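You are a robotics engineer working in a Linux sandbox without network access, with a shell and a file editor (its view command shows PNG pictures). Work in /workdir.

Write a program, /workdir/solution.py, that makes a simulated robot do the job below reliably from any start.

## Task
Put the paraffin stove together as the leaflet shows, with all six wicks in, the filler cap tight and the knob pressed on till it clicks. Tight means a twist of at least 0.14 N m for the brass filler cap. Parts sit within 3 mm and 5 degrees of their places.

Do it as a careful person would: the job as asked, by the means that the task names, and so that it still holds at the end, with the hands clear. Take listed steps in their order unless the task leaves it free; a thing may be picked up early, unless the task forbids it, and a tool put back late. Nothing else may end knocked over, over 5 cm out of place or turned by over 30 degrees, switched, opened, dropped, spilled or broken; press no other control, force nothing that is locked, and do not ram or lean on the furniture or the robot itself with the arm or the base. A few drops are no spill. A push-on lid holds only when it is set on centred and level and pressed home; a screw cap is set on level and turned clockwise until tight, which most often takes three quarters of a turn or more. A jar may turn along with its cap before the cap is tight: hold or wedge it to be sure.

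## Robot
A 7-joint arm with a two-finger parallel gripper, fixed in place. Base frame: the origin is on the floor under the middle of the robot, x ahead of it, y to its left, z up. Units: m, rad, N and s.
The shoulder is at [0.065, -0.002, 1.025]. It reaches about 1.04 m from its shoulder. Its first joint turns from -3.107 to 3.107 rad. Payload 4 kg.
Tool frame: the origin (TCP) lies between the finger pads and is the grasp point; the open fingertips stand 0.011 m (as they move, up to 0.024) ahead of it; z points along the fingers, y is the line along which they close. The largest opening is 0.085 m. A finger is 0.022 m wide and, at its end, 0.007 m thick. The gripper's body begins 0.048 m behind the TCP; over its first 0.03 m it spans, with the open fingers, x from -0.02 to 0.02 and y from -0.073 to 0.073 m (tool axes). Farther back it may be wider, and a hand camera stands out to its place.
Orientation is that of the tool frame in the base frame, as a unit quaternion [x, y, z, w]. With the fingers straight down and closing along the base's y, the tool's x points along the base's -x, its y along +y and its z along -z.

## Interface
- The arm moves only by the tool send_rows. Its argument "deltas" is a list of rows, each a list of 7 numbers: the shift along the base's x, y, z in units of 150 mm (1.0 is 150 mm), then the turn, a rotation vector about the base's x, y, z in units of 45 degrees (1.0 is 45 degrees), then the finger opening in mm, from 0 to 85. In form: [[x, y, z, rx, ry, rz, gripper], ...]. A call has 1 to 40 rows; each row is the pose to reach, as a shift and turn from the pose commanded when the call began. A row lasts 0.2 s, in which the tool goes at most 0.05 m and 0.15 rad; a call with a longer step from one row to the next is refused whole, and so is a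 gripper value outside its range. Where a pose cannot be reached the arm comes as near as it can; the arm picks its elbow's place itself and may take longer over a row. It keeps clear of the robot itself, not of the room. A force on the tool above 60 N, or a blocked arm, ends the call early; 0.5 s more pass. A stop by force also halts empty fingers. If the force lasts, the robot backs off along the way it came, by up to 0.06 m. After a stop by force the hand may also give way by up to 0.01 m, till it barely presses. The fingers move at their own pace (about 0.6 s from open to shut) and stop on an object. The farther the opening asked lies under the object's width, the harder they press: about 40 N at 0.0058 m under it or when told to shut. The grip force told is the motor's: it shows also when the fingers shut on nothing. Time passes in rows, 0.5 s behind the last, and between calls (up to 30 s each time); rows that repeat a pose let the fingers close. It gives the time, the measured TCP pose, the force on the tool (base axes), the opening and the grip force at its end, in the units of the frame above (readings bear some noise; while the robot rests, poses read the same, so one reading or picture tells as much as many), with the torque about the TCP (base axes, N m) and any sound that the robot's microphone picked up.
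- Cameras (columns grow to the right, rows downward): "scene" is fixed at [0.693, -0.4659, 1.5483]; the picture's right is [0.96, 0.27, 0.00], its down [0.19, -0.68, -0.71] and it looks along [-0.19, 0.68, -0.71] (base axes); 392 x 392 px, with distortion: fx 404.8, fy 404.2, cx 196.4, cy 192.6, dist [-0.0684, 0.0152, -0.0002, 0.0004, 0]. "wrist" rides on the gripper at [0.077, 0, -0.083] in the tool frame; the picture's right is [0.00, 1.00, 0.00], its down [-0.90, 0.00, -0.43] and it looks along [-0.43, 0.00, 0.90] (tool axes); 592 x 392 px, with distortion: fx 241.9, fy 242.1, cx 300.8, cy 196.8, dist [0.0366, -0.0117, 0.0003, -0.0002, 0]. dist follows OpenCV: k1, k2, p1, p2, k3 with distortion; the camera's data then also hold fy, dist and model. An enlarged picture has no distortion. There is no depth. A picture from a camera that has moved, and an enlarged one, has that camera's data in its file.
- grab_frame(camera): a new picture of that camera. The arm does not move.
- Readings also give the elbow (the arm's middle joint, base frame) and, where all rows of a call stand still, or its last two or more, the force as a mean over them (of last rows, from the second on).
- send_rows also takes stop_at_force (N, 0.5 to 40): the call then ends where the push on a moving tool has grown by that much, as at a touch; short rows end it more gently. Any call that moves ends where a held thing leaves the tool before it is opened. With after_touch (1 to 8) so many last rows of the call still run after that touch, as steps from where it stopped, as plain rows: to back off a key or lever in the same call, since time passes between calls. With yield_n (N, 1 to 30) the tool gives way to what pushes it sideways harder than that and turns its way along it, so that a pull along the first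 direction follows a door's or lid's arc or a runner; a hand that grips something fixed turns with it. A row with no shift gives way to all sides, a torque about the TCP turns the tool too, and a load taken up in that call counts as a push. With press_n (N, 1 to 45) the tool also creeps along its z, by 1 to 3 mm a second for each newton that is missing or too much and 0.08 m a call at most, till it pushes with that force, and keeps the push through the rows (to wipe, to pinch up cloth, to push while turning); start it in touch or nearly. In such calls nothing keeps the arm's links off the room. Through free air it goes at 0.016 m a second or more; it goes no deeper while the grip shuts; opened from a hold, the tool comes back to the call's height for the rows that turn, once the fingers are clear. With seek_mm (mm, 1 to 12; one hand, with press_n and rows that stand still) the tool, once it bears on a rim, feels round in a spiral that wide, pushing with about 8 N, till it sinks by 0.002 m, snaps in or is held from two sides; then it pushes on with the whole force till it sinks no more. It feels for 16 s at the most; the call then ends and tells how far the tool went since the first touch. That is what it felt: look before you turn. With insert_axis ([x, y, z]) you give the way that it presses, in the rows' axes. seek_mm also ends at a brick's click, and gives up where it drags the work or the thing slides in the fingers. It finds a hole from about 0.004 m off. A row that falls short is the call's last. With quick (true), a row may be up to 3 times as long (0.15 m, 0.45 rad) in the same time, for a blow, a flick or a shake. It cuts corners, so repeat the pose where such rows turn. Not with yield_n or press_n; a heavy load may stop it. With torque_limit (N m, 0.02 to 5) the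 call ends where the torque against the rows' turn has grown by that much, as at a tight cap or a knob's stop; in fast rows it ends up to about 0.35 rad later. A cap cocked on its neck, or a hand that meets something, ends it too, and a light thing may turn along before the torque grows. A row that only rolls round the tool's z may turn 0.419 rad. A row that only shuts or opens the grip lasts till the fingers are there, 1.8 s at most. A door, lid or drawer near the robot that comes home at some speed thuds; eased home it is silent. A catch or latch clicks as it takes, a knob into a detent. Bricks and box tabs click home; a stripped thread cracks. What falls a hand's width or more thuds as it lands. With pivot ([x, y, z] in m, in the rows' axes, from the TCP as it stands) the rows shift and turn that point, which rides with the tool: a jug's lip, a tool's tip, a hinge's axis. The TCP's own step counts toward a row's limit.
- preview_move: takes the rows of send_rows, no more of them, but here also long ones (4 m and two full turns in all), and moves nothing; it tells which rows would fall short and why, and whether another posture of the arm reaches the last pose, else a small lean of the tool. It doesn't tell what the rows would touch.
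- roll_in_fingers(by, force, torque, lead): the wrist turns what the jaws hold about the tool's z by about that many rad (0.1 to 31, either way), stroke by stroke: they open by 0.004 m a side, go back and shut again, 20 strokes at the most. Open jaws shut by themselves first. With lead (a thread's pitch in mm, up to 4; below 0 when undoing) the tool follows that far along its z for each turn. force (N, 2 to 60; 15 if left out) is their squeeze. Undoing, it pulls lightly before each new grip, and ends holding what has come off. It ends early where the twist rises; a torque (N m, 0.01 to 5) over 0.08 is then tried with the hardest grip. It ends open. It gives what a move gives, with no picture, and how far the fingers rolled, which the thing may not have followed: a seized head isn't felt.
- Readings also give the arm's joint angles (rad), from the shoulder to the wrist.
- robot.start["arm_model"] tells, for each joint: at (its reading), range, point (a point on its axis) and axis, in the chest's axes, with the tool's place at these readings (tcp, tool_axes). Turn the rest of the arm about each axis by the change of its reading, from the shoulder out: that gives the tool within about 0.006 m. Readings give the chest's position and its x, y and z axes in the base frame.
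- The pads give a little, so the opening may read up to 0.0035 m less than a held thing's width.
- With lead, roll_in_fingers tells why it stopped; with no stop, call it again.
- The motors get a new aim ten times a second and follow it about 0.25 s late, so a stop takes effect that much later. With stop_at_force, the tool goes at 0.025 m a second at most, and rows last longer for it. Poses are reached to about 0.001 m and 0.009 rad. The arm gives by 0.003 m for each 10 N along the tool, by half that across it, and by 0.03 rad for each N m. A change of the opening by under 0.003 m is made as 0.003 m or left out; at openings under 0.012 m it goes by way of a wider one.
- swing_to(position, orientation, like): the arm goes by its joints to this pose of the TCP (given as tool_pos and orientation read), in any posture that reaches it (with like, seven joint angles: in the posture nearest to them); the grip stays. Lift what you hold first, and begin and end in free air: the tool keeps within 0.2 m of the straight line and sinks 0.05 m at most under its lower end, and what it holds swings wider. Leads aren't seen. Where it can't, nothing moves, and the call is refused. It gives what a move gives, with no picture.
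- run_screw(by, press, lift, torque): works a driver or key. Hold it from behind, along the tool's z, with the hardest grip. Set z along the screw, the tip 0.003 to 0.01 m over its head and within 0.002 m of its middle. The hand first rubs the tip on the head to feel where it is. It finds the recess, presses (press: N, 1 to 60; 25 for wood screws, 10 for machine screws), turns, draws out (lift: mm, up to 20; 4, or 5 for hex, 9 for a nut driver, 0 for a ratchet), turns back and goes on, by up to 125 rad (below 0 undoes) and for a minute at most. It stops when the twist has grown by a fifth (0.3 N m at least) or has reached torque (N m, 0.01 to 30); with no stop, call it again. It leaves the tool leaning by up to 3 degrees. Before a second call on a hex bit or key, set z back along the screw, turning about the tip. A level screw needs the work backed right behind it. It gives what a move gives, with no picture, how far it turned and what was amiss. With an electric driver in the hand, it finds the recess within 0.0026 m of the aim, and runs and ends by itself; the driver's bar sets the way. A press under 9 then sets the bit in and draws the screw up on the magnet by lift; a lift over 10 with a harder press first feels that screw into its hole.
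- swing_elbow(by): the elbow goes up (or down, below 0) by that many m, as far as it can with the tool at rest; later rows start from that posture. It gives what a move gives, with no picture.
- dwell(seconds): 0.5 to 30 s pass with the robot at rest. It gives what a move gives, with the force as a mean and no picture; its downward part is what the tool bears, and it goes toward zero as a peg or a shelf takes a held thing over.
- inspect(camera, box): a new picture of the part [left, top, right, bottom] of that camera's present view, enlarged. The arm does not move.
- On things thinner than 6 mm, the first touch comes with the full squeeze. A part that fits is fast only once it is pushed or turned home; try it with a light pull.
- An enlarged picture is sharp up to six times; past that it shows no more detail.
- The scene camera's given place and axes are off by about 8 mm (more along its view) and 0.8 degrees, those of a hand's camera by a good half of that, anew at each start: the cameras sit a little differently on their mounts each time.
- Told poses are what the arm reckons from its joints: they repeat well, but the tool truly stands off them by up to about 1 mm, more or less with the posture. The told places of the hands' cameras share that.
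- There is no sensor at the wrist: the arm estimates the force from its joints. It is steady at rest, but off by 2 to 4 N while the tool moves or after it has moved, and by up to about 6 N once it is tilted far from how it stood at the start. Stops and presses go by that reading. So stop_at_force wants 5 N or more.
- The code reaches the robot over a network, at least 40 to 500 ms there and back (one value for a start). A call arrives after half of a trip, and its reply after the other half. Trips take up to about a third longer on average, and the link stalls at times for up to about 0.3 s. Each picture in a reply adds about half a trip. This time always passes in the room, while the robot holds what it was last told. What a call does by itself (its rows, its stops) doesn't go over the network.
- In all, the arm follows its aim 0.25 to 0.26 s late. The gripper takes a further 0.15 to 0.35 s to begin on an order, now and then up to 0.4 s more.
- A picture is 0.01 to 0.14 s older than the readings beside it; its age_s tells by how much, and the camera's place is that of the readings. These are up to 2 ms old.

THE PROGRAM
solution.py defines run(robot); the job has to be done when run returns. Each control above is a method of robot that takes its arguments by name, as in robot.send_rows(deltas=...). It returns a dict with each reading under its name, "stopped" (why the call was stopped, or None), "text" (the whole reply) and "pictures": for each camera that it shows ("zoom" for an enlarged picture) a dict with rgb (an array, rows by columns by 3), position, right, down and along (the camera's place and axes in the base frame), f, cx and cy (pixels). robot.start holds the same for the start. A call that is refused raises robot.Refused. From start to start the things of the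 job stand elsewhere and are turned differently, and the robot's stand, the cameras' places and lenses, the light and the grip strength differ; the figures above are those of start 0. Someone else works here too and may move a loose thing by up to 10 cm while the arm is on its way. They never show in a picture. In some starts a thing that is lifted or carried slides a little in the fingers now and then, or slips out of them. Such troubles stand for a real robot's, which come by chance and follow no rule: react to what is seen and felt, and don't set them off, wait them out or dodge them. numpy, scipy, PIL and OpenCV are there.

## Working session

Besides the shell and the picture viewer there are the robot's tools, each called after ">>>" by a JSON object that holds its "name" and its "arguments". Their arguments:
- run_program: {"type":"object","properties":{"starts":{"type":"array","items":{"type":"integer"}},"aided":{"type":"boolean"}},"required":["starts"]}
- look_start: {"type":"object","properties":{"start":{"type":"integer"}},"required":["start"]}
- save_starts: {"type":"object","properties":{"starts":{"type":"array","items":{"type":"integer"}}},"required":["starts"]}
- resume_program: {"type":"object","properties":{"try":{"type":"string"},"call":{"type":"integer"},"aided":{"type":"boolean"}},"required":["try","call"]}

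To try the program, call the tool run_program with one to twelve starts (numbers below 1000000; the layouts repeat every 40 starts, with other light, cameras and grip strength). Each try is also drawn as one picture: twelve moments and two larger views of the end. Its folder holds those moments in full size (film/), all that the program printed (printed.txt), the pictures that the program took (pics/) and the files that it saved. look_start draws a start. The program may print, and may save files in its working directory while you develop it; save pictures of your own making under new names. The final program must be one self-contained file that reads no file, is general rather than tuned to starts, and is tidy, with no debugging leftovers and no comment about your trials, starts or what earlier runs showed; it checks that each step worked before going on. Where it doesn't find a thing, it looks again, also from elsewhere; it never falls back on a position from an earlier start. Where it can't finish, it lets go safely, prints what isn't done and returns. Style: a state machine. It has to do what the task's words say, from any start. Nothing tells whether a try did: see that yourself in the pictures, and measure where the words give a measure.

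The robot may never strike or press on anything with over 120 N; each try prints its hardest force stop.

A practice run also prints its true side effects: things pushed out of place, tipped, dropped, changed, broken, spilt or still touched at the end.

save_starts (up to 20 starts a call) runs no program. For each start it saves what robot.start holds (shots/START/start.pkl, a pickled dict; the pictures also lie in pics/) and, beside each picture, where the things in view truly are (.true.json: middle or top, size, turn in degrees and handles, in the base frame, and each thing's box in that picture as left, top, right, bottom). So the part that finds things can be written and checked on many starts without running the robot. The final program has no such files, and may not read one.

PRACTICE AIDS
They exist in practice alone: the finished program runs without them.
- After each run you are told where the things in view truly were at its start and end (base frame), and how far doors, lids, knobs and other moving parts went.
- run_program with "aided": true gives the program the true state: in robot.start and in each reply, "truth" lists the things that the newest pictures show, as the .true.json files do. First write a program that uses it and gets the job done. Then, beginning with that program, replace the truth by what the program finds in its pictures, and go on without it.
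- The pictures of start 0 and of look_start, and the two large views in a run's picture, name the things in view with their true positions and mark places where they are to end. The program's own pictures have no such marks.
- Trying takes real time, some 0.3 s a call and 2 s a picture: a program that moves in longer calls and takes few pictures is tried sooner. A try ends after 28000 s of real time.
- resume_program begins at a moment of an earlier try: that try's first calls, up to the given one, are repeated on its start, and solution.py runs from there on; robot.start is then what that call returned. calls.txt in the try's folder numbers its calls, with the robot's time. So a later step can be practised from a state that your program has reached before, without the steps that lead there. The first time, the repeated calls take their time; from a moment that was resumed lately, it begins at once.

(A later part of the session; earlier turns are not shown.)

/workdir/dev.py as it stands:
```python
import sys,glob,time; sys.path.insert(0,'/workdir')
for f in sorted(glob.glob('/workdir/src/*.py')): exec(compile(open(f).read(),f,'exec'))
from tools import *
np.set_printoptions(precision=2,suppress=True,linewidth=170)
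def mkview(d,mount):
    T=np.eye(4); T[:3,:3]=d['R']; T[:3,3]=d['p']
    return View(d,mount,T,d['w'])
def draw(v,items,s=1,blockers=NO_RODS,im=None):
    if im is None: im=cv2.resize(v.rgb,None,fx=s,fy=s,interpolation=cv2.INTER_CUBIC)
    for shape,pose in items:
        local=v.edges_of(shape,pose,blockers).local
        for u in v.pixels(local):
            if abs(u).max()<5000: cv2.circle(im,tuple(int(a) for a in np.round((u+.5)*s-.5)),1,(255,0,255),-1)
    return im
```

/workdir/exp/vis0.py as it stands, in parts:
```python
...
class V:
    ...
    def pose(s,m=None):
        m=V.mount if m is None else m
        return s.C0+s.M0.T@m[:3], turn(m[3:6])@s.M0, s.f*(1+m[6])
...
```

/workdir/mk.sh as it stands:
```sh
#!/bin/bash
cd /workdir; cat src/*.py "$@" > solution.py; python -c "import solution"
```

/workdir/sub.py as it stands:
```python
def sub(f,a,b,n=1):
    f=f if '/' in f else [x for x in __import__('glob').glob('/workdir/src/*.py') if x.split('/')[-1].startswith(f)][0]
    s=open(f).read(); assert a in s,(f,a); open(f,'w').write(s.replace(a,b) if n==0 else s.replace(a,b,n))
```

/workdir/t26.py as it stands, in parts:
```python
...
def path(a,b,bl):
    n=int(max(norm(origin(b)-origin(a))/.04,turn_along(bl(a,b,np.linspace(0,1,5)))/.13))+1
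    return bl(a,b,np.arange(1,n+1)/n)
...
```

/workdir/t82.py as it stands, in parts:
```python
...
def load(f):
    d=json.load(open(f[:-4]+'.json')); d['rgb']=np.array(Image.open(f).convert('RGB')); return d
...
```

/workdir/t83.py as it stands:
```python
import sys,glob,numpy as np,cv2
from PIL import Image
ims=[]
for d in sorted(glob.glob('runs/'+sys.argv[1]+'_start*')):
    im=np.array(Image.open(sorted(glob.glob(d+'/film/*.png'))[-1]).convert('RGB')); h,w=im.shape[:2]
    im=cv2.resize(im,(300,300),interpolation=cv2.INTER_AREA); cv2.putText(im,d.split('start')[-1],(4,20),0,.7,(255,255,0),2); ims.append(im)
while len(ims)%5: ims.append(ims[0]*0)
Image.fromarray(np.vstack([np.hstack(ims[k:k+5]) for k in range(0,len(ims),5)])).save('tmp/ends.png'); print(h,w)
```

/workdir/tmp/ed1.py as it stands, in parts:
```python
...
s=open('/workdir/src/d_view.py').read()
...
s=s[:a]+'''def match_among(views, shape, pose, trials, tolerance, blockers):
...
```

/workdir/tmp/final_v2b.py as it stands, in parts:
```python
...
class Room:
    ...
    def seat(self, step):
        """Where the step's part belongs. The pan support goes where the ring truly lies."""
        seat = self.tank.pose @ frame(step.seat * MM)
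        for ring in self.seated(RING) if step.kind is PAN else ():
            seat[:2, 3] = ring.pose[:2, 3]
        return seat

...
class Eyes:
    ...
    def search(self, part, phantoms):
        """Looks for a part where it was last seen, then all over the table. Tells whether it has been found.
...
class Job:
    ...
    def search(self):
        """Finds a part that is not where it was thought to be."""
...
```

View /workdir/tmp/seq.png

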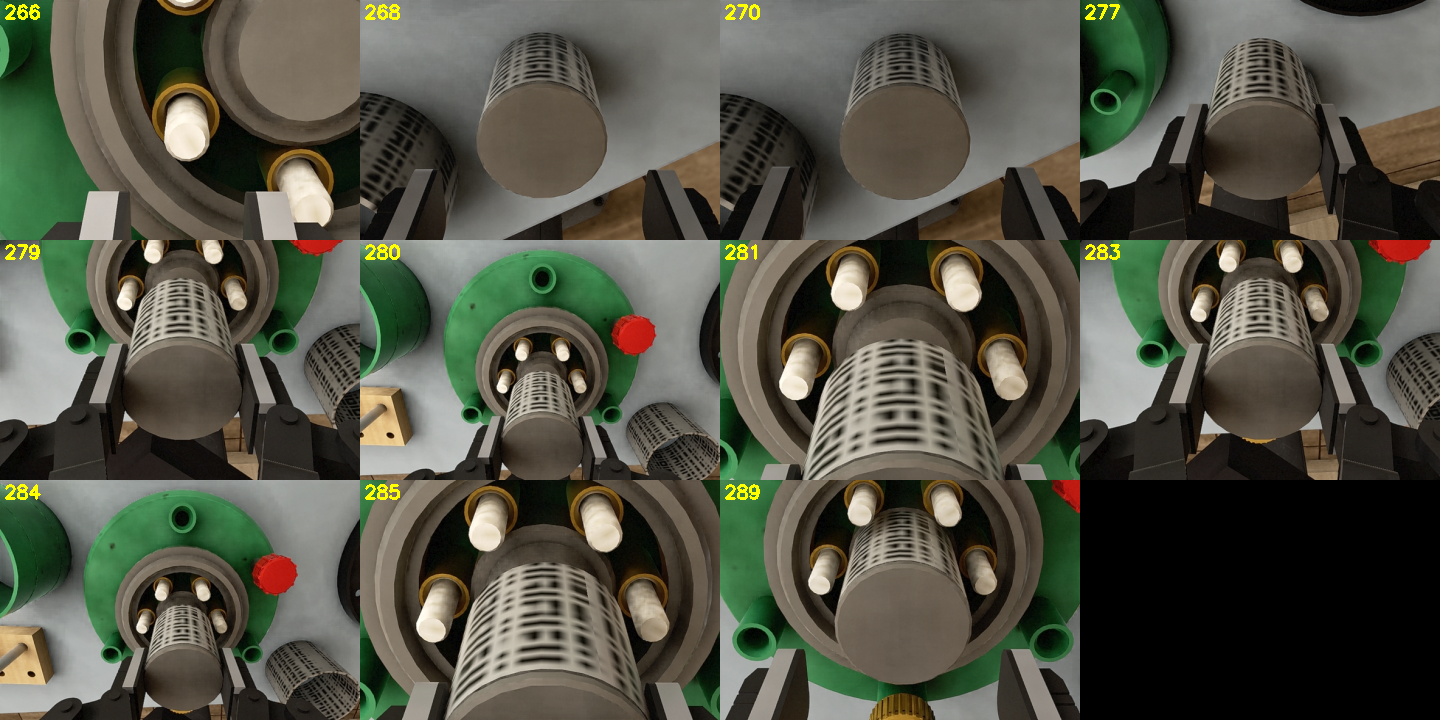

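>>> {"name": "run_program", "arguments": {"starts": [410,411,412,413,414,415,416,417,418,419]}}

```text
start 410: the program ran to its end; ended at 764 s after 410 calls; force stops 0; side effects: none; picture: runs/046_start410/film.png
truly, at the start (base frame, m): stove tank middle [0.544, 0.398, 0.79], turned -44.0 degrees; cotton wick middle [0.186, 0.528, 0.772], turned -45.0 degrees; cotton wick middle [0.215, 0.498, 0.772], turned -45.0 degrees; cotton wick middle [0.245, 0.468, 0.772], turned -45.0 degrees; cotton wick middle [0.274, 0.438, 0.772], turned -45.0 degrees; cotton wick middle [0.304, 0.408, 0.772], turned -45.0 degrees; cotton wick middle [0.217, 0.558, 0.772], turned -45.0 degrees; stove leg middle [0.276, 0.499, 0.818], turned -45.0 degrees; stove leg middle [0.306, 0.469, 0.818], turned -45.0 degrees; stove leg middle [0.335, 0.439, 0.818], turned -45.0 degrees; inner burner sleeve middle [0.65, 0.092, 0.77], turned -20.0 degrees; outer burner sleeve middle [0.565, 0.171, 0.775], turned 134.0 degrees; green chimney middle [0.427, 0.595, 0.787], turned -30.0 degrees; black top ring middle [0.778, 0.198, 0.748], turned -45.0 degrees; pan support middle [0.394, 0.81, 0.755], turned 42.0 degrees; brass filler cap middle [0.721, -0.027, 0.748], turned 160.0 degrees
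truly, at the end (base frame, m): stove tank middle [0.545, 0.396, 0.79], turned -47.0 degrees; cotton wick middle [0.512, 0.389, 0.822], turned -92.0 degrees; cotton wick middle [0.523, 0.42, 0.822], turned -77.0 degrees; cotton wick middle [0.554, 0.428, 0.822], turned -76.0 degrees; cotton wick middle [0.577, 0.404, 0.822], turned -61.0 degrees; cotton wick middle [0.536, 0.365, 0.822], turned -77.0 degrees; stove leg middle [0.564, 0.317, 0.868], turned -16.0 degrees; stove leg middle [0.466, 0.42, 0.868], turned -122.0 degrees; stove leg middle [0.605, 0.452, 0.868], turned -92.0 degrees; inner burner sleeve middle [0.545, 0.396, 0.855], turned 9.0 degrees; outer burner sleeve middle [0.545, 0.396, 0.86], turned 162.0 degrees; green chimney middle [0.545, 0.397, 0.872], turned -45.0 degrees; black top ring middle [0.544, 0.397, 0.938], turned -47.0 degrees; pan support middle [0.544, 0.396, 0.941], turned -50.0 degrees; brass filler cap middle [0.484, 0.339, 0.837], turned 173.0 degrees; red wick knob middle [0.625, 0.372, 0.837], turned 39.0 degrees
The stove is complete.

start 411: the program ran to its end; ended at 753 s after 420 calls; force stops 0; side effects: none; picture: runs/046_start411/film.png
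truly, at the start (base frame, m): stove tank middle [0.561, 0.338, 0.79], turned -45.0 degrees; cotton wick middle [0.176, 0.49, 0.772], turned -48.0 degrees; cotton wick middle [0.204, 0.459, 0.772], turned -48.0 degrees; cotton wick middle [0.232, 0.428, 0.772], turned -48.0 degrees; cotton wick middle [0.26, 0.396, 0.772], turned -48.0 degrees; cotton wick middle [0.287, 0.365, 0.772], turned -48.0 degrees; cotton wick middle [0.209, 0.52, 0.772], turned -48.0 degrees; stove leg middle [0.265, 0.457, 0.818], turned -48.0 degrees; stove leg middle [0.292, 0.425, 0.818], turned -48.0 degrees; stove leg middle [0.32, 0.394, 0.818], turned -48.0 degrees; inner burner sleeve middle [0.624, 0.042, 0.77], turned -49.0 degrees; outer burner sleeve middle [0.584, 0.124, 0.775], turned -45.0 degrees; green chimney middle [0.451, 0.496, 0.787], turned -39.0 degrees; black top ring middle [0.795, 0.113, 0.748], turned -42.0 degrees; pan support middle [0.303, 0.704, 0.755], turned 43.0 degrees; brass filler cap middle [0.726, -0.031, 0.748], turned 42.0 degrees
truly, at the end (base frame, m): stove tank middle [0.568, 0.329, 0.79], turned -53.0 degrees; cotton wick middle [0.535, 0.324, 0.822], turned -98.0 degrees; cotton wick middle [0.548, 0.355, 0.822], turned -68.0 degrees; cotton wick middle [0.587, 0.303, 0.822], turned -83.0 degrees; cotton wick middle [0.581, 0.359, 0.822], turned -98.0 degrees; cotton wick middle [0.6, 0.333, 0.822], turned -23.0 degrees; cotton wick middle [0.554, 0.298, 0.822], turned -83.0 degrees; stove leg middle [0.578, 0.247, 0.868], turned -38.0 degrees; stove leg middle [0.492, 0.361, 0.868], turned -143.0 degrees; stove leg middle [0.633, 0.378, 0.868], turned -113.0 degrees; inner burner sleeve middle [0.568, 0.328, 0.855], turned -13.0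 degrees; outer burner sleeve middle [0.568, 0.328, 0.86], turned -22.0 degrees; green chimney middle [0.568, 0.329, 0.872], turned -62.0 degrees; black top ring middle [0.568, 0.328, 0.938], turned -54.0 degrees; pan support middle [0.568, 0.328, 0.941], turned 37.0 degrees; brass filler cap middle [0.501, 0.278, 0.837], turned 66.0 degrees
The stove is complete.

start 412: the program ran to its end; ended at 974 s after 423 calls; force stops 0; side effects: none; picture: runs/046_start412/film.png
truly, at the start (base frame, m): stove tank middle [0.45, 0.387, 0.79], turned -47.0 degrees; cotton wick middle [0.092, 0.496, 0.772], turned -45.0 degrees; cotton wick middle [0.122, 0.466, 0.772], turned -45.0 degrees; cotton wick middle [0.151, 0.436, 0.772], turned -45.0 degrees; cotton wick middle [0.18, 0.406, 0.772], turned -45.0 degrees; cotton wick middle [0.21, 0.376, 0.772], turned -45.0 degrees; cotton wick middle [0.123, 0.527, 0.772], turned -45.0 degrees; stove leg middle [0.182, 0.467, 0.818], turned -45.0 degrees; stove leg middle [0.212, 0.437, 0.818], turned -45.0 degrees; stove leg middle [0.241, 0.407, 0.818], turned -45.0 degrees; inner burner sleeve middle [0.507, 0.06, 0.77], turned 61.0 degrees; outer burner sleeve middle [0.493, 0.183, 0.775], turned -47.0 degrees; green chimney middle [0.316, 0.525, 0.787], turned 34.0 degrees; black top ring middle [0.69, 0.145, 0.748], turned -45.0 degrees; pan support middle [0.196, 0.728, 0.755], turned 136.0 degrees; brass filler cap middle [0.615, 0.013, 0.748], turned -23.0 degrees
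truly, at the end (base frame, m): stove tank middle [0.45, 0.385, 0.79], turned -49.0 degrees; cotton wick middle [0.418, 0.379, 0.822], turned -79.0 degrees; cotton wick middle [0.428, 0.409, 0.822], turned -64.0 degrees; cotton wick middle [0.472, 0.361, 0.822], turned -64.0 degrees; cotton wick middle [0.461, 0.416, 0.822], turned -34.0 degrees; cotton wick middle [0.482, 0.391, 0.822], turned -18.0 degrees; cotton wick middle [0.439, 0.353, 0.822], turned -94.0 degrees; stove leg middle [0.466, 0.305, 0.868], turned -34.0 degrees; stove leg middle [0.373, 0.412, 0.868], turned -125.0 degrees; stove leg middle [0.512, 0.439, 0.868], turned -94.0 degrees; inner burner sleeve middle [0.45, 0.386, 0.855], turned 85.0 degrees; outer burner sleeve middle [0.45, 0.385, 0.86], turned -21.0 degrees; green chimney middle [0.451, 0.385, 0.872], turned 14.0 degrees; black top ring middle [0.449, 0.386, 0.938], turned -49.0 degrees; pan support middle [0.449, 0.388, 0.941], turned 130.0 degrees; brass filler cap middle [0.387, 0.33, 0.837], turned 20.0 degrees
The stove is complete.

start 413: the program ran to its end; ended at 740 s after 413 calls; force stops 0; side effects: none; picture: runs/046_start413/film.png
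truly, at the start (base frame, m): stove tank middle [0.513, 0.286, 0.79], turned -45.0 degrees; cotton wick middle [0.186, 0.449, 0.772], turned -60.0 degrees; cotton wick middle [0.207, 0.412, 0.772], turned -60.0 degrees; cotton wick middle [0.228, 0.376, 0.772], turned -60.0 degrees; cotton wick middle [0.249, 0.339, 0.772], turned -60.0 degrees; cotton wick middle [0.27, 0.303, 0.772], turned -60.0 degrees; cotton wick middle [0.224, 0.471, 0.772], turned -60.0 degrees; stove leg middle [0.266, 0.398, 0.818], turned -60.0 degrees; stove leg middle [0.287, 0.361, 0.818], turned -60.0 degrees; stove leg middle [0.308, 0.325, 0.818], turned -60.0 degrees; inner burner sleeve middle [0.592, 0.002, 0.77], turned -148.0 degrees; outer burner sleeve middle [0.549, 0.089, 0.775], turned -45.0 degrees; green chimney middle [0.381, 0.473, 0.787], turned -35.0 degrees; black top ring middle [0.749, 0.063, 0.748], turned -49.0 degrees; pan support middle [0.27, 0.608, 0.755], turned -127.0 degrees; brass filler cap middle [0.656, -0.052, 0.748], turned -48.0 degrees
truly, at the end (base frame, m): stove tank middle [0.512, 0.286, 0.79], turned -46.0 degrees; cotton wick middle [0.48, 0.278, 0.822], turned -106.0 degrees; cotton wick middle [0.489, 0.309, 0.822], turned -76.0 degrees; cotton wick middle [0.535, 0.262, 0.822], turned -46.0 degrees; cotton wick middle [0.521, 0.318, 0.822], turned -60.0 degrees; cotton wick middle [0.544, 0.294, 0.822], turned -30.0 degrees; cotton wick middle [0.503, 0.253, 0.822], turned -106.0 degrees; stove leg middle [0.533, 0.207, 0.868], turned -28.0 degrees; stove leg middle [0.433, 0.308, 0.868], turned -120.0 degrees; stove leg middle [0.571, 0.344, 0.868], turned -120.0 degrees; inner burner sleeve middle [0.512, 0.286, 0.855], turned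 -118.0 degrees; outer burner sleeve middle [0.512, 0.285, 0.86], turned -16.0 degrees; green chimney middle [0.513, 0.286, 0.872], turned -55.0 degrees; black top ring middle [0.512, 0.286, 0.938], turned -46.0 degrees; pan support middle [0.512, 0.286, 0.941], turned -134.0 degrees; brass filler cap middle [0.452, 0.227, 0.837], turned -17.0 degrees
The stove is complete.

start 414: the program ran to its end; ended at 723 s after 407 calls; force stops 0; side effects: none; picture: runs/046_start414/film.png
truly, at the start (base frame, m): stove tank middle [0.477, 0.392, 0.79], turned -45.0 degrees; cotton wick middle [0.134, 0.564, 0.772], turned -48.0 degrees; cotton wick middle [0.162, 0.533, 0.772], turned -48.0 degrees; cotton wick middle [0.19, 0.501, 0.772], turned -48.0 degrees; cotton wick middle [0.219, 0.47, 0.772], turned -48.0 degrees; cotton wick middle [0.247, 0.439, 0.772], turned -48.0 degrees; cotton wick middle [0.167, 0.593, 0.772], turned -48.0 degrees; stove leg middle [0.223, 0.531, 0.818], turned -48.0 degrees; stove leg middle [0.251, 0.499, 0.818], turned -48.0 degrees; stove leg middle [0.279, 0.468, 0.818], turned -48.0 degrees; inner burner sleeve middle [0.618, 0.314, 0.77], turned 44.0 degrees; outer burner sleeve middle [0.45, 0.175, 0.775], turned -133.0 degrees; green chimney middle [0.351, 0.568, 0.787], turned 154.0 degrees; black top ring middle [0.706, 0.187, 0.748], turned -45.0 degrees; pan support middle [0.249, 0.8, 0.755], turned -83.0 degrees; brass filler cap middle [0.682, -0.037, 0.748], turned 84.0 degrees
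truly, at the end (base frame, m): stove tank middle [0.481, 0.387, 0.79], turned -50.0 degrees; cotton wick middle [0.448, 0.381, 0.822], turned -110.0 degrees; cotton wick middle [0.459, 0.412, 0.822], turned -65.0 degrees; cotton wick middle [0.502, 0.361, 0.822], turned -80.0 degrees; cotton wick middle [0.492, 0.417, 0.822], turned -35.0 degrees; cotton wick middle [0.513, 0.393, 0.822], turned -20.0 degrees; cotton wick middle [0.469, 0.356, 0.822], turned -95.0 degrees; stove leg middle [0.495, 0.306, 0.868], turned -35.0 degrees; stove leg middle [0.404, 0.415, 0.868], turned -140.0 degrees; stove leg middle [0.544, 0.439, 0.868], turned -81.0 degrees; inner burner sleeve middle [0.481, 0.388, 0.855], turned 70.0 degrees; outer burner sleeve middle [0.481, 0.387, 0.86], turned -108.0 degrees; green chimney middle [0.48, 0.388, 0.872], turned 135.0 degrees; black top ring middle [0.481, 0.387, 0.938], turned -49.0 degrees; pan support middle [0.482, 0.387, 0.941], turned -140.0 degrees; brass filler cap middle [0.417, 0.333, 0.837], turned 81.0 degrees
The stove is complete.

start 415: the program ran to its end; ended at 768 s after 409 calls; force stops 0; side effects: none; picture: runs/046_start415/film.png
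truly, at the start (base frame, m): stove tank middle [0.548, 0.393, 0.79], turned -45.0 degrees; cotton wick middle [0.246, 0.535, 0.772], turned -55.0 degrees; cotton wick middle [0.27, 0.501, 0.772], turned -55.0 degrees; cotton wick middle [0.295, 0.466, 0.772], turned -55.0 degrees; cotton wick middle [0.319, 0.432, 0.772], turned -55.0 degrees; cotton wick middle [0.343, 0.398, 0.772], turned -55.0 degrees; cotton wick middle [0.282, 0.56, 0.772], turned -55.0 degrees; stove leg middle [0.331, 0.492, 0.818], turned -55.0 degrees; stove leg middle [0.355, 0.457, 0.818], turned -55.0 degrees; stove leg middle [0.379, 0.423, 0.818], turned -55.0 degrees; inner burner sleeve middle [0.631, 0.105, 0.77], turned -55.0 degrees; outer burner sleeve middle [0.568, 0.172, 0.775], turned 134.0 degrees; green chimney middle [0.419, 0.589, 0.787], turned -53.0 degrees; black top ring middle [0.762, 0.23, 0.748], turned -132.0 degrees; pan support middle [0.317, 0.755, 0.755], turned 170.0 degrees; brass filler cap middle [0.692, 0.053, 0.748], turned -26.0 degrees
truly, at the end (base frame, m): stove tank middle [0.549, 0.391, 0.79], turned -47.0 degrees; cotton wick middle [0.517, 0.383, 0.822], turned -92.0 degrees; cotton wick middle [0.526, 0.415, 0.822], turned -77.0 degrees; cotton wick middle [0.571, 0.367, 0.822], turned -92.0 degrees; cotton wick middle [0.559, 0.422, 0.822], turned -77.0 degrees; cotton wick middle [0.581, 0.398, 0.822], turned -17.0 degrees; cotton wick middle [0.539, 0.359, 0.822], turned -77.0 degrees; stove leg middle [0.568, 0.311, 0.868], turned -32.0 degrees; stove leg middle [0.47, 0.415, 0.868], turned -122.0 degrees; stove leg middle [0.609, 0.447, 0.868], turned -92.0 degrees; inner burner sleeve middle [0.549, 0.39, 0.855], turned -26.0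 degrees; outer burner sleeve middle [0.549, 0.391, 0.86], turned 148.0 degrees; green chimney middle [0.549, 0.391, 0.872], turned -71.0 degrees; black top ring middle [0.549, 0.39, 0.938], turned -47.0 degrees; pan support middle [0.55, 0.391, 0.941], turned 133.0 degrees; brass filler cap middle [0.488, 0.333, 0.837], turned 20.0 degrees
The stove is complete.

start 416: the program ran to its end; ended at 813 s after 449 calls; force stops 0; side effects: none; picture: runs/046_start416/film.png
truly, at the start (base frame, m): stove tank middle [0.492, 0.343, 0.79], turned -45.0 degrees; cotton wick middle [0.168, 0.484, 0.772], turned -46.0 degrees; cotton wick middle [0.197, 0.454, 0.772], turned -46.0 degrees; cotton wick middle [0.227, 0.424, 0.772], turned -46.0 degrees; cotton wick middle [0.256, 0.394, 0.772], turned -46.0 degrees; cotton wick middle [0.286, 0.364, 0.772], turned -46.0 degrees; cotton wick middle [0.199, 0.515, 0.772], turned -46.0 degrees; stove leg middle [0.258, 0.455, 0.818], turned -46.0 degrees; stove leg middle [0.288, 0.425, 0.818], turned -46.0 degrees; stove leg middle [0.317, 0.395, 0.818], turned -46.0 degrees; inner burner sleeve middle [0.686, 0.355, 0.77], turned -141.0 degrees; outer burner sleeve middle [0.543, 0.142, 0.775], turned -51.0 degrees; green chimney middle [0.417, 0.552, 0.787], turned -48.0 degrees; black top ring middle [0.742, 0.163, 0.748], turned -45.0 degrees; pan support middle [0.331, 0.728, 0.755], turned -21.0 degrees; brass filler cap middle [0.667, 0.032, 0.748], turned -135.0 degrees
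truly, at the end (base frame, m): stove tank middle [0.496, 0.335, 0.79], turned -50.0 degrees; cotton wick middle [0.463, 0.329, 0.822], turned -96.0 degrees; cotton wick middle [0.517, 0.309, 0.822], turned -65.0 degrees; cotton wick middle [0.507, 0.365, 0.822], turned -81.0 degrees; cotton wick middle [0.528, 0.34, 0.822], turned -65.0 degrees; cotton wick middle [0.484, 0.304, 0.822], turned -80.0 degrees; stove leg middle [0.509, 0.254, 0.868], turned -20.0 degrees; stove leg middle [0.419, 0.364, 0.868], turned -143.0 degrees; stove leg middle [0.559, 0.387, 0.868], turned -80.0 degrees; inner burner sleeve middle [0.496, 0.334, 0.855], turned 96.0 degrees; outer burner sleeve middle [0.496, 0.335, 0.86], turned -25.0 degrees; green chimney middle [0.496, 0.334, 0.872], turned -68.0 degrees; black top ring middle [0.495, 0.334, 0.938], turned -51.0 degrees; pan support middle [0.495, 0.333, 0.941], turned -51.0 degrees; brass filler cap middle [0.431, 0.281, 0.837], turned -98.0 degrees; red wick knob middle [0.574, 0.305, 0.837], turned 35.0 degrees
carry: the part has left the fingers
The stove is complete.

start 417: the program ran to its end; ended at 811 s after 406 calls; force stops 0; side effects: none; picture: runs/046_start417/film.png
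truly, at the start (base frame, m): stove tank middle [0.548, 0.322, 0.79], turned -45.0 degrees; cotton wick middle [0.234, 0.442, 0.772], turned -45.0 degrees; cotton wick middle [0.264, 0.413, 0.772], turned -45.0 degrees; cotton wick middle [0.293, 0.383, 0.772], turned -45.0 degrees; cotton wick middle [0.323, 0.354, 0.772], turned -45.0 degrees; cotton wick middle [0.353, 0.324, 0.772], turned -45.0 degrees; cotton wick middle [0.265, 0.474, 0.772], turned -45.0 degrees; stove leg middle [0.324, 0.415, 0.818], turned -45.0 degrees; stove leg middle [0.354, 0.385, 0.818], turned -45.0 degrees; stove leg middle [0.384, 0.356, 0.818], turned -45.0 degrees; inner burner sleeve middle [0.635, 0.021, 0.77], turned -44.0 degrees; outer burner sleeve middle [0.584, 0.124, 0.775], turned -45.0 degrees; green chimney middle [0.425, 0.487, 0.787], turned -52.0 degrees; black top ring middle [0.778, 0.127, 0.748], turned -45.0 degrees; pan support middle [0.236, 0.637, 0.755], turned 39.0 degrees; brass filler cap middle [0.715, -0.044, 0.748], turned -51.0 degrees
truly, at the end (base frame, m): stove tank middle [0.547, 0.321, 0.79], turned -45.0 degrees; cotton wick middle [0.516, 0.312, 0.822], turned -91.0 degrees; cotton wick middle [0.524, 0.344, 0.822], turned -60.0 degrees; cotton wick middle [0.57, 0.297, 0.822], turned -75.0 degrees; cotton wick middle [0.556, 0.353, 0.822], turned -90.0 degrees; cotton wick middle [0.579, 0.33, 0.822], turned -45.0 degrees; cotton wick middle [0.538, 0.289, 0.822], turned -90.0 degrees; stove leg middle [0.568, 0.241, 0.868], turned -15.0 degrees; stove leg middle [0.468, 0.342, 0.868], turned -121.0 degrees; stove leg middle [0.606, 0.378, 0.868], turned -90.0 degrees; inner burner sleeve middle [0.548, 0.32, 0.855], turned -15.0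 degrees; outer burner sleeve middle [0.548, 0.321, 0.86], turned -14.0 degrees; green chimney middle [0.547, 0.321, 0.872], turned -69.0 degrees; black top ring middle [0.548, 0.32, 0.938], turned -45.0 degrees; pan support middle [0.549, 0.32, 0.941], turned 45.0 degrees; brass filler cap middle [0.488, 0.262, 0.837], turned -17.0 degrees
The stove is complete.

start 418: the program ran to its end; ended at 732 s after 409 calls; force stops 0; side effects: none; picture: runs/046_start418/film.png
truly, at the start (base frame, m): stove tank middle [0.565, 0.344, 0.79], turned -47.0 degrees; cotton wick middle [0.223, 0.457, 0.772], turned -45.0 degrees; cotton wick middle [0.252, 0.428, 0.772], turned -45.0 degrees; cotton wick middle [0.282, 0.398, 0.772], turned -45.0 degrees; cotton wick middle [0.312, 0.368, 0.772], turned -45.0 degrees; cotton wick middle [0.342, 0.339, 0.772], turned -45.0 degrees; cotton wick middle [0.254, 0.489, 0.772], turned -45.0 degrees; stove leg middle [0.313, 0.429, 0.818], turned -45.0 degrees; stove leg middle [0.343, 0.4, 0.818], turned -45.0 degrees; stove leg middle [0.373, 0.37, 0.818], turned -45.0 degrees; inner burner sleeve middle [0.755, -0.073, 0.77], turned -52.0 degrees; outer burner sleeve middle [0.576, 0.113, 0.775], turned -42.0 degrees; green chimney middle [0.412, 0.501, 0.787], turned 129.0 degrees; black top ring middle [0.773, 0.144, 0.748], turned -47.0 degrees; pan support middle [0.296, 0.662, 0.755], turned -12.0 degrees; brass filler cap middle [0.66, 0.023, 0.748], turned -173.0 degrees
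truly, at the end (base frame, m): stove tank middle [0.566, 0.341, 0.79], turned -51.0 degrees; cotton wick middle [0.534, 0.336, 0.822], turned -96.0 degrees; cotton wick middle [0.546, 0.366, 0.822], turned -66.0 degrees; cotton wick middle [0.587, 0.315, 0.822], turned -80.0 degrees; cotton wick middle [0.579, 0.372, 0.822], turned -80.0 degrees; cotton wick middle [0.599, 0.346, 0.822], turned -65.0 degrees; cotton wick middle [0.555, 0.31, 0.822], turned -81.0 degrees; stove leg middle [0.58, 0.26, 0.868], turned -21.0 degrees; stove leg middle [0.49, 0.37, 0.868], turned -126.0 degrees; stove leg middle [0.63, 0.393, 0.868], turned -81.0 degrees; inner burner sleeve middle [0.567, 0.341, 0.855], turned 61.0 degrees; outer burner sleeve middle [0.567, 0.341, 0.86], turned -16.0 degrees; green chimney middle [0.566, 0.341, 0.872], turned 109.0 degrees; black top ring middle [0.566, 0.341, 0.938], turned -51.0 degrees; pan support middle [0.567, 0.341, 0.941], turned -51.0 degrees; brass filler cap middle [0.502, 0.288, 0.837], turned -146.0 degrees
The stove is complete.

start 419: the program ran to its end; ended at 1112 s after 515 calls; force stops 0; side effects: none; picture: runs/046_start419/film.png
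truly, at the start (base frame, m): stove tank middle [0.477, 0.392, 0.79], turned -45.0 degrees; cotton wick middle [0.128, 0.571, 0.772], turned -45.0 degrees; cotton wick middle [0.157, 0.541, 0.772], turned -45.0 degrees; cotton wick middle [0.187, 0.511, 0.772], turned -45.0 degrees; cotton wick middle [0.217, 0.481, 0.772], turned -45.0 degrees; cotton wick middle [0.246, 0.451, 0.772], turned -45.0 degrees; cotton wick middle [0.159, 0.602, 0.772], turned -45.0 degrees; stove leg middle [0.218, 0.542, 0.818], turned -45.0 degrees; stove leg middle [0.248, 0.512, 0.818], turned -45.0 degrees; stove leg middle [0.277, 0.482, 0.818], turned -45.0 degrees; inner burner sleeve middle [0.571, 0.121, 0.77], turned -50.0 degrees; outer burner sleeve middle [0.513, 0.195, 0.775], turned -45.0 degrees; green chimney middle [0.361, 0.55, 0.787], turned 147.0 degrees; black top ring middle [0.729, 0.178, 0.748], turned -43.0 degrees; pan support middle [0.258, 0.73, 0.755], turned -169.0 degrees; brass filler cap middle [0.647, 0.026, 0.748], turned 39.0 degrees
truly, at the end (base frame, m): stove tank middle [0.481, 0.388, 0.79], turned -50.0 degrees; cotton wick middle [0.449, 0.382, 0.822], turned -65.0 degrees; cotton wick middle [0.459, 0.413, 0.822], turned -140.0 degrees; cotton wick middle [0.502, 0.362, 0.822], turned 114.0 degrees; cotton wick middle [0.492, 0.419, 0.822], turned -63.0 degrees; cotton wick middle [0.514, 0.393, 0.822], turned -20.0 degrees; cotton wick middle [0.47, 0.356, 0.822], turned -80.0 degrees; stove leg middle [0.404, 0.416, 0.868], turned -125.0 degrees; stove leg middle [0.544, 0.44, 0.868], turned -65.0 degrees; stove leg middle [0.495, 0.307, 0.868], turned 30.0 degrees; inner burner sleeve middle [0.482, 0.388, 0.855], turned -26.0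 degrees; outer burner sleeve middle [0.481, 0.388, 0.86], turned -20.0 degrees; green chimney middle [0.482, 0.387, 0.872], turned 126.0 degrees; black top ring middle [0.481, 0.388, 0.938], turned -50.0 degrees; pan support middle [0.481, 0.389, 0.941], turned 130.0 degrees; brass filler cap middle [0.417, 0.334, 0.837], turned 79.0 degrees
carry: the part has left the fingers
carry: the part has left the fingers
The stove is complete.
```

```bash
cd /workdir; python t83.py 046; python t82.py 046 "{410:(0.545,0.396,-47),416:(0.496,0.335,-50),419:(0.481,0.388,-50)}"; python - <<'E'
import numpy as np
from PIL import Image
a=np.array(Image.open('tmp/ends.png')); b=np.array(Image.open('tmp/wicks.png')); Image.fromarray(np.vstack([a,b])).save('tmp/both.png')
E
cat > t91.py <<'E'
"""true offsets of ring and pan at the end of aided runs"""
import pickle,glob,numpy as np,re,sys
sys.path.insert(0,'/workdir')
np.set_printoptions(precision=1,suppress=True)
rows=[]
for d in sorted(sum((glob.glob('/workdir/runs/%s_start*'%r) for r in sys.argv[1:]),[])):
    try: D=pickle.load(open(d+'/log.pkl','rb'))
    except Exception as e: continue
    T=D['photos'][-1]['truth']; T=T.get('things',[]) if isinstance(T,dict) else T
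    if not T: continue
    g={t['name']:np.array(t['centre']) for t in T}
    if not {'stove tank','black top ring','pan support'}<=set(g) or g['pan support'][2]<.93: continue
    t,r,p=(g[k][:2]*1e3 for k in ('stove tank','black top ring','pan support'))
    last=[l for l in open(d+'/printed.txt') if 'measure_seated' in l]
    te=[re.search(r'T-e (\[.*?\])',l) for l in last[-2:]]
    rows.append([np.hypot(*(r-t)),np.hypot(*(p-r)),np.hypot(*(p-t))])
    print(d.split('/')[-1],'ring-tank',r-t,'pan-ring',p-r,'pan-tank %.1f'%rows[-1][2],'errs',*[m and m[1] for m in te])
rows=np.array(rows); print(len(rows),'mean',rows.mean(0),'max',rows.max(0))
E
python t91.py 036 037 038 039 041 042 043 044
```

```text
400 640
037_start32 ring-tank [0. 0.] pan-ring [0. 0.] pan-tank 0.0 errs [-0.3 -0.6 -0.8] [-1.5 -1.1 -0.5]
037_start33 ring-tank [0. 0.] pan-ring [1. 0.] pan-tank 1.0 errs [-1.3 -0.8 -1. ] [-0.5 -0.8 -0.8]
041_start240 ring-tank [-1.  1.] pan-ring [0. 0.] pan-tank 1.4 errs [ 1.  -0.7 -0.7] [ 1.  -1.5 -0.5]
041_start241 ring-tank [1. 0.] pan-ring [ 0. -1.] pan-tank 1.4 errs [-1.3  0.9 -0.9] [-1.9 -0.2 -0.6]
041_start242 ring-tank [0. 0.] pan-ring [0. 0.] pan-tank 0.0 errs [ 0.2  1.5 -0.5] [-0.8  0.9 -0.3]
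041_start243 ring-tank [0. 1.] pan-ring [1. 1.] pan-tank 2.2 errs [-1.5 -1.2 -0.4] [-1.2 -0.3 -0.1]
041_start244 ring-tank [1. 0.] pan-ring [0. 0.] pan-tank 1.0 errs [ 0.2  0.6 -0.2] [-0.6  0.1  0.1]
041_start245 ring-tank [-1.  0.] pan-ring [0. 0.] pan-tank 1.0 errs [ 0.3  0.8 -0.8] [ 0.7  1.  -0.5]
041_start246 ring-tank [ 1. -1.] pan-ring [0. 1.] pan-tank 1.0 errs [-0.3 -0.5 -0.7] [-0.9 -0.7 -0.5]
041_start249 ring-tank [ 0. -1.] pan-ring [ 1. -2.] pan-tank 3.2 errs [-1.8  1.3  0. ] [-0.9  0.7  0.2]
042_start248 ring-tank [-1.  1.] pan-ring [ 0. -1.] pan-tank 1.0 errs [-0.4 -1.1 -0.1] [-1.5 -1.1  0.1]
042_start252 ring-tank [0. 1.] pan-ring [ 1. -2.] pan-tank 1.4 errs [-0.6 -0.5 -0.4] [-1.2 -0.7 -0.1]
042_start255 ring-tank [0. 1.] pan-ring [0. 0.] pan-tank 1.0 errs [ 1.1 -0.5 -0.5] [ 0.9  0.1 -0.3]
042_start257 ring-tank [1. 0.] pan-ring [-1.  1.] pan-tank 1.0 errs [ 1.1 -0.8 -0.4] [-0.2 -0.7 -0.3]
043_start248 ring-tank [-1.  0.] pan-ring [1. 0.] pan-tank 0.0 errs [-0.2 -1.1  0.2] [-0.9 -1.6  0.4]
043_start250 ring-tank [0. 1.] pan-ring [0. 0.] pan-tank 1.0 errs [ 0.4  0.  -0.6] [-0.  -0.5 -0.4]
043_start251 ring-tank [0. 0.] pan-ring [1. 2.] pan-tank 2.2 errs [-0.4 -0.9 -0.7] [-0.5 -0.5 -0.5]
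043_start253 ring-tank [ 1. -2.] pan-ring [1. 0.] pan-tank 2.8 errs [-1.6  1.2 -1. ] [-1.1  1.9 -0.8]
044_start248 ring-tank [-1.  1.] pan-ring [ 1. -1.] pan-tank 0.0 errs [-0.7  0.1  0.2] [-1.1 -2.1  0.5]
044_start288 ring-tank [1. 0.] pan-ring [0. 0.] pan-tank 1.0 errs [-1.5  0.4 -0.1] [-1.1 -0.4  0.1]
044_start328 ring-tank [0. 0.] pan-ring [0. 1.] pan-tank 1.0 errs [ 0.7 -0.7 -0.2] [-0.4  0.1  0.1]
21 mean [0.9 0.9 1.2] max [2.2 2.2 3.2]
```

View /workdir/tmp/both.png

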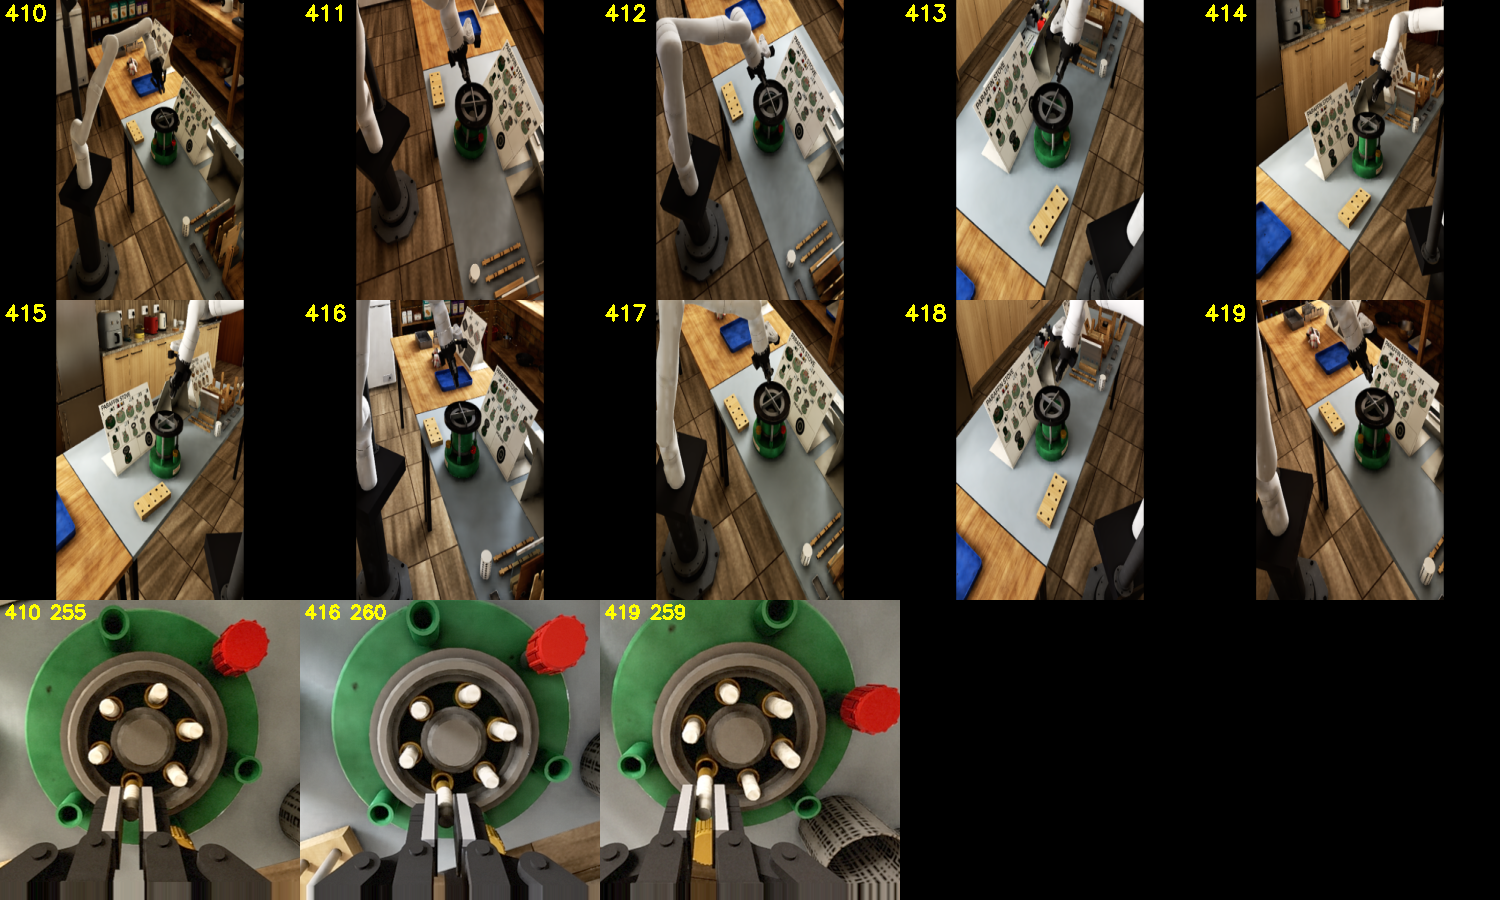

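```bash
cd /workdir; for r in 041_start249 043_start253 043_start251 042_start252; do echo == $r; n=$(grep -n ">> let_go top ring" runs/$r/printed.txt | tail -1 | cut -d: -f1); tail -n +$n runs/$r/printed.txt | grep -E "measure_(seated|held|stove)|!!|setting|grip cost" | cut -c1-190 | sed 's/^ *//'; done
```

```text
== 041_start249
measure_seated v [196] 0.60/50 0.66/57 score 0.60 off [ 0.9 -1.6  0. ] tilt 0.6 yaw -0.3 | T-e [-1.8  1.3  0. ] tilt 0 yaw -50.0
grip cost 0.84 (30, 0, np.float64(0.0), 0) rel -36 pitch 30 roll 0 crowd 0.0 open 14 (393.0 766.5 0.0) tilt 0.0 dir 0 yaw 32.0
setting cost 0.17 seat rel 4 pitch 30 roll 0 (518.8 347.0 185.5) tilt 0.0 dir 67 yaw 40.8
measure_held v [199] 0.71/96 0.70/94 0.71/97  change [ 0.5 -0.8 -0. ] 1.8deg w 5.9 | T-e [-0.3 -0.4  0.5] tilt 2 yaw 127.0
measure_held v [200] 0.73/100 0.76/104 0.76/105  change [ 0.2 -0.5  0.1] 0.8deg w 5.9 | T-e [-0.6 -0.1  1. ] tilt 0 yaw 130.0
measure_stove v [201, 202] scores 0.43 (517.9 348.2 0.0) tilt 0.0 dir 0 yaw -48.5 | T-e [-0.7  1.5  0.3] tilt 0 yaw -49.0
measure_held v [203] 0.71/97 0.74/102 0.73/100  change [ 0.4 -0.6  0. ] 1.0deg w 5.9 | T-e [ 0.2 -0.1  0.7] tilt 1 yaw 132.0
measure_stove v [204, 205] scores 0.41 (517.7 348.4 0.0) tilt 0.0 dir 0 yaw -48.3 | T-e [-0.4  1.4  0.3] tilt 0 yaw -49.0
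measure_seated v [206] 0.76/114 0.77/116 score 0.76 off [ 0.4 -0.5  0.1] tilt 0.3 yaw 0.9 | T-e [-0.9  0.7  0.2] tilt 0 yaw 132.0
== 043_start253
measure_seated v [265] 0.65/62 0.71/71 score 0.65 off [-0.  -1.1  0. ] tilt 1.0 yaw -0.4 | T-e [-1.6  1.2 -1. ] tilt 0 yaw -45.0
grip cost 0.46 (15, 0, np.float64(0.0), 0) rel -19 pitch 15 roll 0 crowd 0.0 open 14 (272.6 606.1 0.0) tilt 0.0 dir 0 yaw 53.0
setting cost 0.10 seat rel 14 pitch 15 roll 0 (514.7 283.0 185.5) tilt 0.0 dir -132 yaw 45.5
measure_held v [268] 0.80/106 0.81/105 0.83/108  change [ 0.  -0.1  0.3] 0.5deg w 6.0 | T-e [-0.7  0.9 -0.7] tilt 0 yaw -130.0
measure_held v [269] 0.80/103 0.82/107 0.81/106  change [-0.1 -0.2  0.3] 0.8deg w 6.0 | T-e [-0.7  1.7 -0.7] tilt 0 yaw -135.0
measure_stove v [270, 271] scores 0.52 (514.0 283.6 0.0) tilt 0.0 dir 0 yaw -45.0 | T-e [-1.7  2.2 -0.7] tilt 0 yaw -45.0
measure_held v [272] 0.79/101 0.79/101 0.80/104  change [ 0.  -0.3  0.4] 1.3deg w 6.0 | T-e [-0.3  0.7 -0.2] tilt 0 yaw -135.0
measure_stove v [273, 274] scores 0.43 (513.9 283.9 0.0) tilt 0.0 dir 0 yaw -45.2 | T-e [-1.6  1.9 -0.7] tilt 0 yaw -45.0
measure_seated v [275] 0.83/123 0.85/127 score 0.83 off [ 1.3 -0.5  0.1] tilt 0.7 yaw -0.1 | T-e [-1.1  1.9 -0.8] tilt 0 yaw -136.0
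== 043_start251
measure_seated v [256] 0.72/67 0.72/68 score 0.72 off [-0.1 -0.1  0. ] tilt 0.1 yaw -0.0 | T-e [-0.4 -0.9 -0.7] tilt 0 yaw -48.0
grip cost 0.37 (25, 0, np.float64(0.0), 0) rel -30 pitch 25 roll 0 crowd 0.0 open 14 (303.6 705.1 0.0) tilt 0.0 dir 0 yaw 42.9
setting cost 0.08 seat rel 8 pitch 25 roll 0 (562.6 336.2 185.5) tilt 0.0 dir 173 yaw 42.1
measure_held v [259] 0.78/106 0.79/107 0.79/106  change [-0.3 -0.3  0.3] 0.6deg w 6.0 | T-e [-0.1 -0.6 -0.3] tilt 1 yaw 42.0
measure_held v [260] 0.78/106 0.81/110 0.81/110  change [-0.1 -0.   0.4] 0.9deg w 6.0 | T-e [-0.7 -0.6  0. ] tilt 0 yaw 42.0
measure_stove v [261, 262] scores 0.47 (563.0 336.2 0.0) tilt 0.0 dir 0 yaw -47.9 | T-e [-0.8 -1.5 -0.4] tilt 0 yaw -48.0
measure_held v [263] 0.80/109 0.80/108 0.80/109  change [-0.2  0.2  0.4] 1.0deg w 6.0 | T-e [-0.3 -0.3 -0.2] tilt 1 yaw 42.0
measure_stove v [264, 265] scores 0.39 (562.9 336.2 0.0) tilt 0.0 dir 0 yaw -48.0 | T-e [-0.7 -1.5 -0.4] tilt 0 yaw -48.0
!! stopped in row 6: TOUCH | None | F [ 0.8 -1.1  2. ] w 6.0 tcp [540.4 317.6 961.6] q [ 0.3  0.5 -0.4  1.7  0.2  0.6  0. ] []
measure_seated v [266] 0.74/111 0.81/124 score 0.74 off [0.9 1.3 0.1] tilt 0.4 yaw 0.2 | T-e [-0.5 -0.5 -0.5] tilt 0 yaw 42.0
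== 042_start252
measure_seated v [228] 0.71/64 0.70/63 score 0.71 off [ 0.1  0.1 -0. ] tilt 0.1 yaw -0.1 | T-e [-0.6 -0.5 -0.4] tilt 0 yaw -51.0
grip cost 0.39 (25, 0, np.float64(0.0), 0) rel -35 pitch 25 roll 0 crowd 0.0 open 14 (196.4 728.6 0.0) tilt 0.0 dir 0 yaw 45.7
setting cost 0.07 seat rel -6 pitch 25 roll 0 (453.8 383.8 185.5) tilt 0.0 dir -145 yaw 39.1
measure_held v [231] 0.79/109 0.77/109 0.80/113  change [ 0.4 -0.3  0.1] 0.9deg w 6.1 | T-e [ 0.2 -0.7  0. ] tilt 1 yaw 132.0
measure_held v [232] 0.74/102 0.77/110 0.78/111  change [0.2 0.1 0.1] 0.4deg w 6.1 | T-e [-0.3 -0.5 -0.7] tilt 0 yaw 129.0
measure_stove v [233, 234] scores 0.49 (453.9 383.7 0.0) tilt 0.0 dir 0 yaw -50.9 | T-e [-0.7 -0.9 -0.1] tilt 0 yaw -51.0
measure_held v [235] 0.74/102 0.73/105 0.76/106  change [ 0.4 -0.2  0.5] 1.2deg w 6.1 | T-e [-0.2  0.1 -0.3] tilt 0 yaw 129.0
measure_stove v [236, 237] scores 0.43 (453.9 383.3 0.0) tilt 0.0 dir 0 yaw -51.0 | T-e [-0.7 -0.6 -0.1] tilt 0 yaw -51.0
measure_seated v [238] 0.69/104 0.81/124 score 0.69 off [ 1.1 -0.6  0.1] tilt 0.4 yaw 0.0 | T-e [-1.2 -0.7 -0.1] tilt 0 yaw 129.0
```

```bash
cd /workdir; cat > t92.py <<'E'
"""pan: where it ends, against the aim, in the frame outward / left; ring: measured against true offset"""
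import pickle,glob,numpy as np,re,sys
sys.path.insert(0,'/workdir')
np.set_printoptions(precision=2,suppress=True)
rows=[]
num=lambda s:np.array(s.strip('[]').split(),float)
for d in sorted(sum((glob.glob('/workdir/runs/%s_start*'%r) for r in sys.argv[1:]),[])):
    try: D=pickle.load(open(d+'/log.pkl','rb'))
    except Exception as e: continue
    T=D['photos'][-1]['truth']; T=T.get('things',[]) if isinstance(T,dict) else T
    if not T: continue
    g={t['name']:np.array(t['centre']) for t in T}
    if not {'stove tank','black top ring','pan support'}<=set(g) or g['pan support'][2]<.93: continue
    t,r,p=(g[k][:2]*1e3 for k in ('stove tank','black top ring','pan support'))
    L=open(d+'/printed.txt').read().split('\n'); last=[l for l in L if 'measure_seated' in l]
    try: ring,pan=(num(re.search(r' off (\[.*?\])',l)[1])[:2] for l in last[-2:])
    except Exception: continue
    a=np.arctan2(t[1]+2,t[0]-65); R=np.array([[np.cos(a),np.sin(a)],[-np.sin(a),np.cos(a)]])
    rows.append(np.r_[R@ring,R@(r-t),R@pan,R@(p-r),R@(p-t)])
X=np.array(rows); print(len(X)); print('ring meas, ring true, pan-ring meas, pan-ring true, pan-tank true'); print('mean',X.mean(0)); print('sd  ',X.std(0))
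m,tr=X[:,:2].ravel(),X[:,2:4].ravel(); print('true ring offset per measured',m@tr/(m@m),' pan-ring true per measured ring offset',m@X[:,6:8].ravel()/(m@m),' pan-tank',m@X[:,8:10].ravel()/(m@m))
for k in (0,.3,.5,.7,1): print(k,'pan-tank rms %.2f max %.2f'%(np.sqrt(((X[:,8:10]-k*X[:,:2])**2).sum(1).mean()),np.hypot(*(X[:,8:10]-k*X[:,:2]).T).max()),'pan-ring rms %.2f max %.2f'%(np.sqrt(((X[:,6:8]-k*X[:,:2])**2).sum(1).mean()),np.hypot(*(X[:,6:8]-k*X[:,:2]).T).max()))
E
python t92.py 028 029 030 031 032 033 036 037 038 039 041 042 043 044
```

```text
73
ring meas, ring true, pan-ring meas, pan-ring true, pan-tank true
mean [-0.14  0.12 -0.06  0.06  0.41 -0.01  0.11  0.04  0.05  0.1 ]
sd   [0.52 0.7  0.73 0.93 0.54 0.54 0.6  0.79 0.96 1.24]
true ring offset per measured 0.9041905755520778  pan-ring true per measured ring offset 0.3773256824900017  pan-tank 1.2815162580420794
0 pan-tank rms 1.57 max 3.61 pan-ring rms 1.00 max 2.24
0.3 pan-tank rms 1.38 max 3.27 pan-ring rms 0.94 max 2.28
0.5 pan-tank rms 1.28 max 3.05 pan-ring rms 0.95 max 2.30
0.7 pan-tank rms 1.19 max 2.84 pan-ring rms 0.98 max 2.33
1 pan-tank rms 1.10 max 2.55 pan-ring rms 1.09 max 2.69
```

```bash
cd /workdir; python - <<'E'
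import sys; sys.path.insert(0,'/workdir')
from sub import sub
sub('f_','''"""Where the step's part belongs. The pan support goes where the ring truly lies."""''','''"""Where the step's part belongs. The pan support has to suit both the tank and the ring, which has play."""''')
sub('f_','seat[:2, 3] = ring.pose[:2, 3]','seat[:2, 3] = (seat[:2, 3] + ring.pose[:2, 3]) / 2')
E
./mk.sh; awk 'length>120' solution.py; diff solution.py tmp/final_v2b.py; cp solution.py tmp/final_v3.py; cp -r src src_v13
```

```text
1295c1295
<         """Where the step's part belongs. The pan support has to suit both the tank and the ring, which has play."""
---
>         """Where the step's part belongs. The pan support goes where the ring truly lies."""
1298c1298
<             seat[:2, 3] = (seat[:2, 3] + ring.pose[:2, 3]) / 2
---
>             seat[:2, 3] = ring.pose[:2, 3]
```

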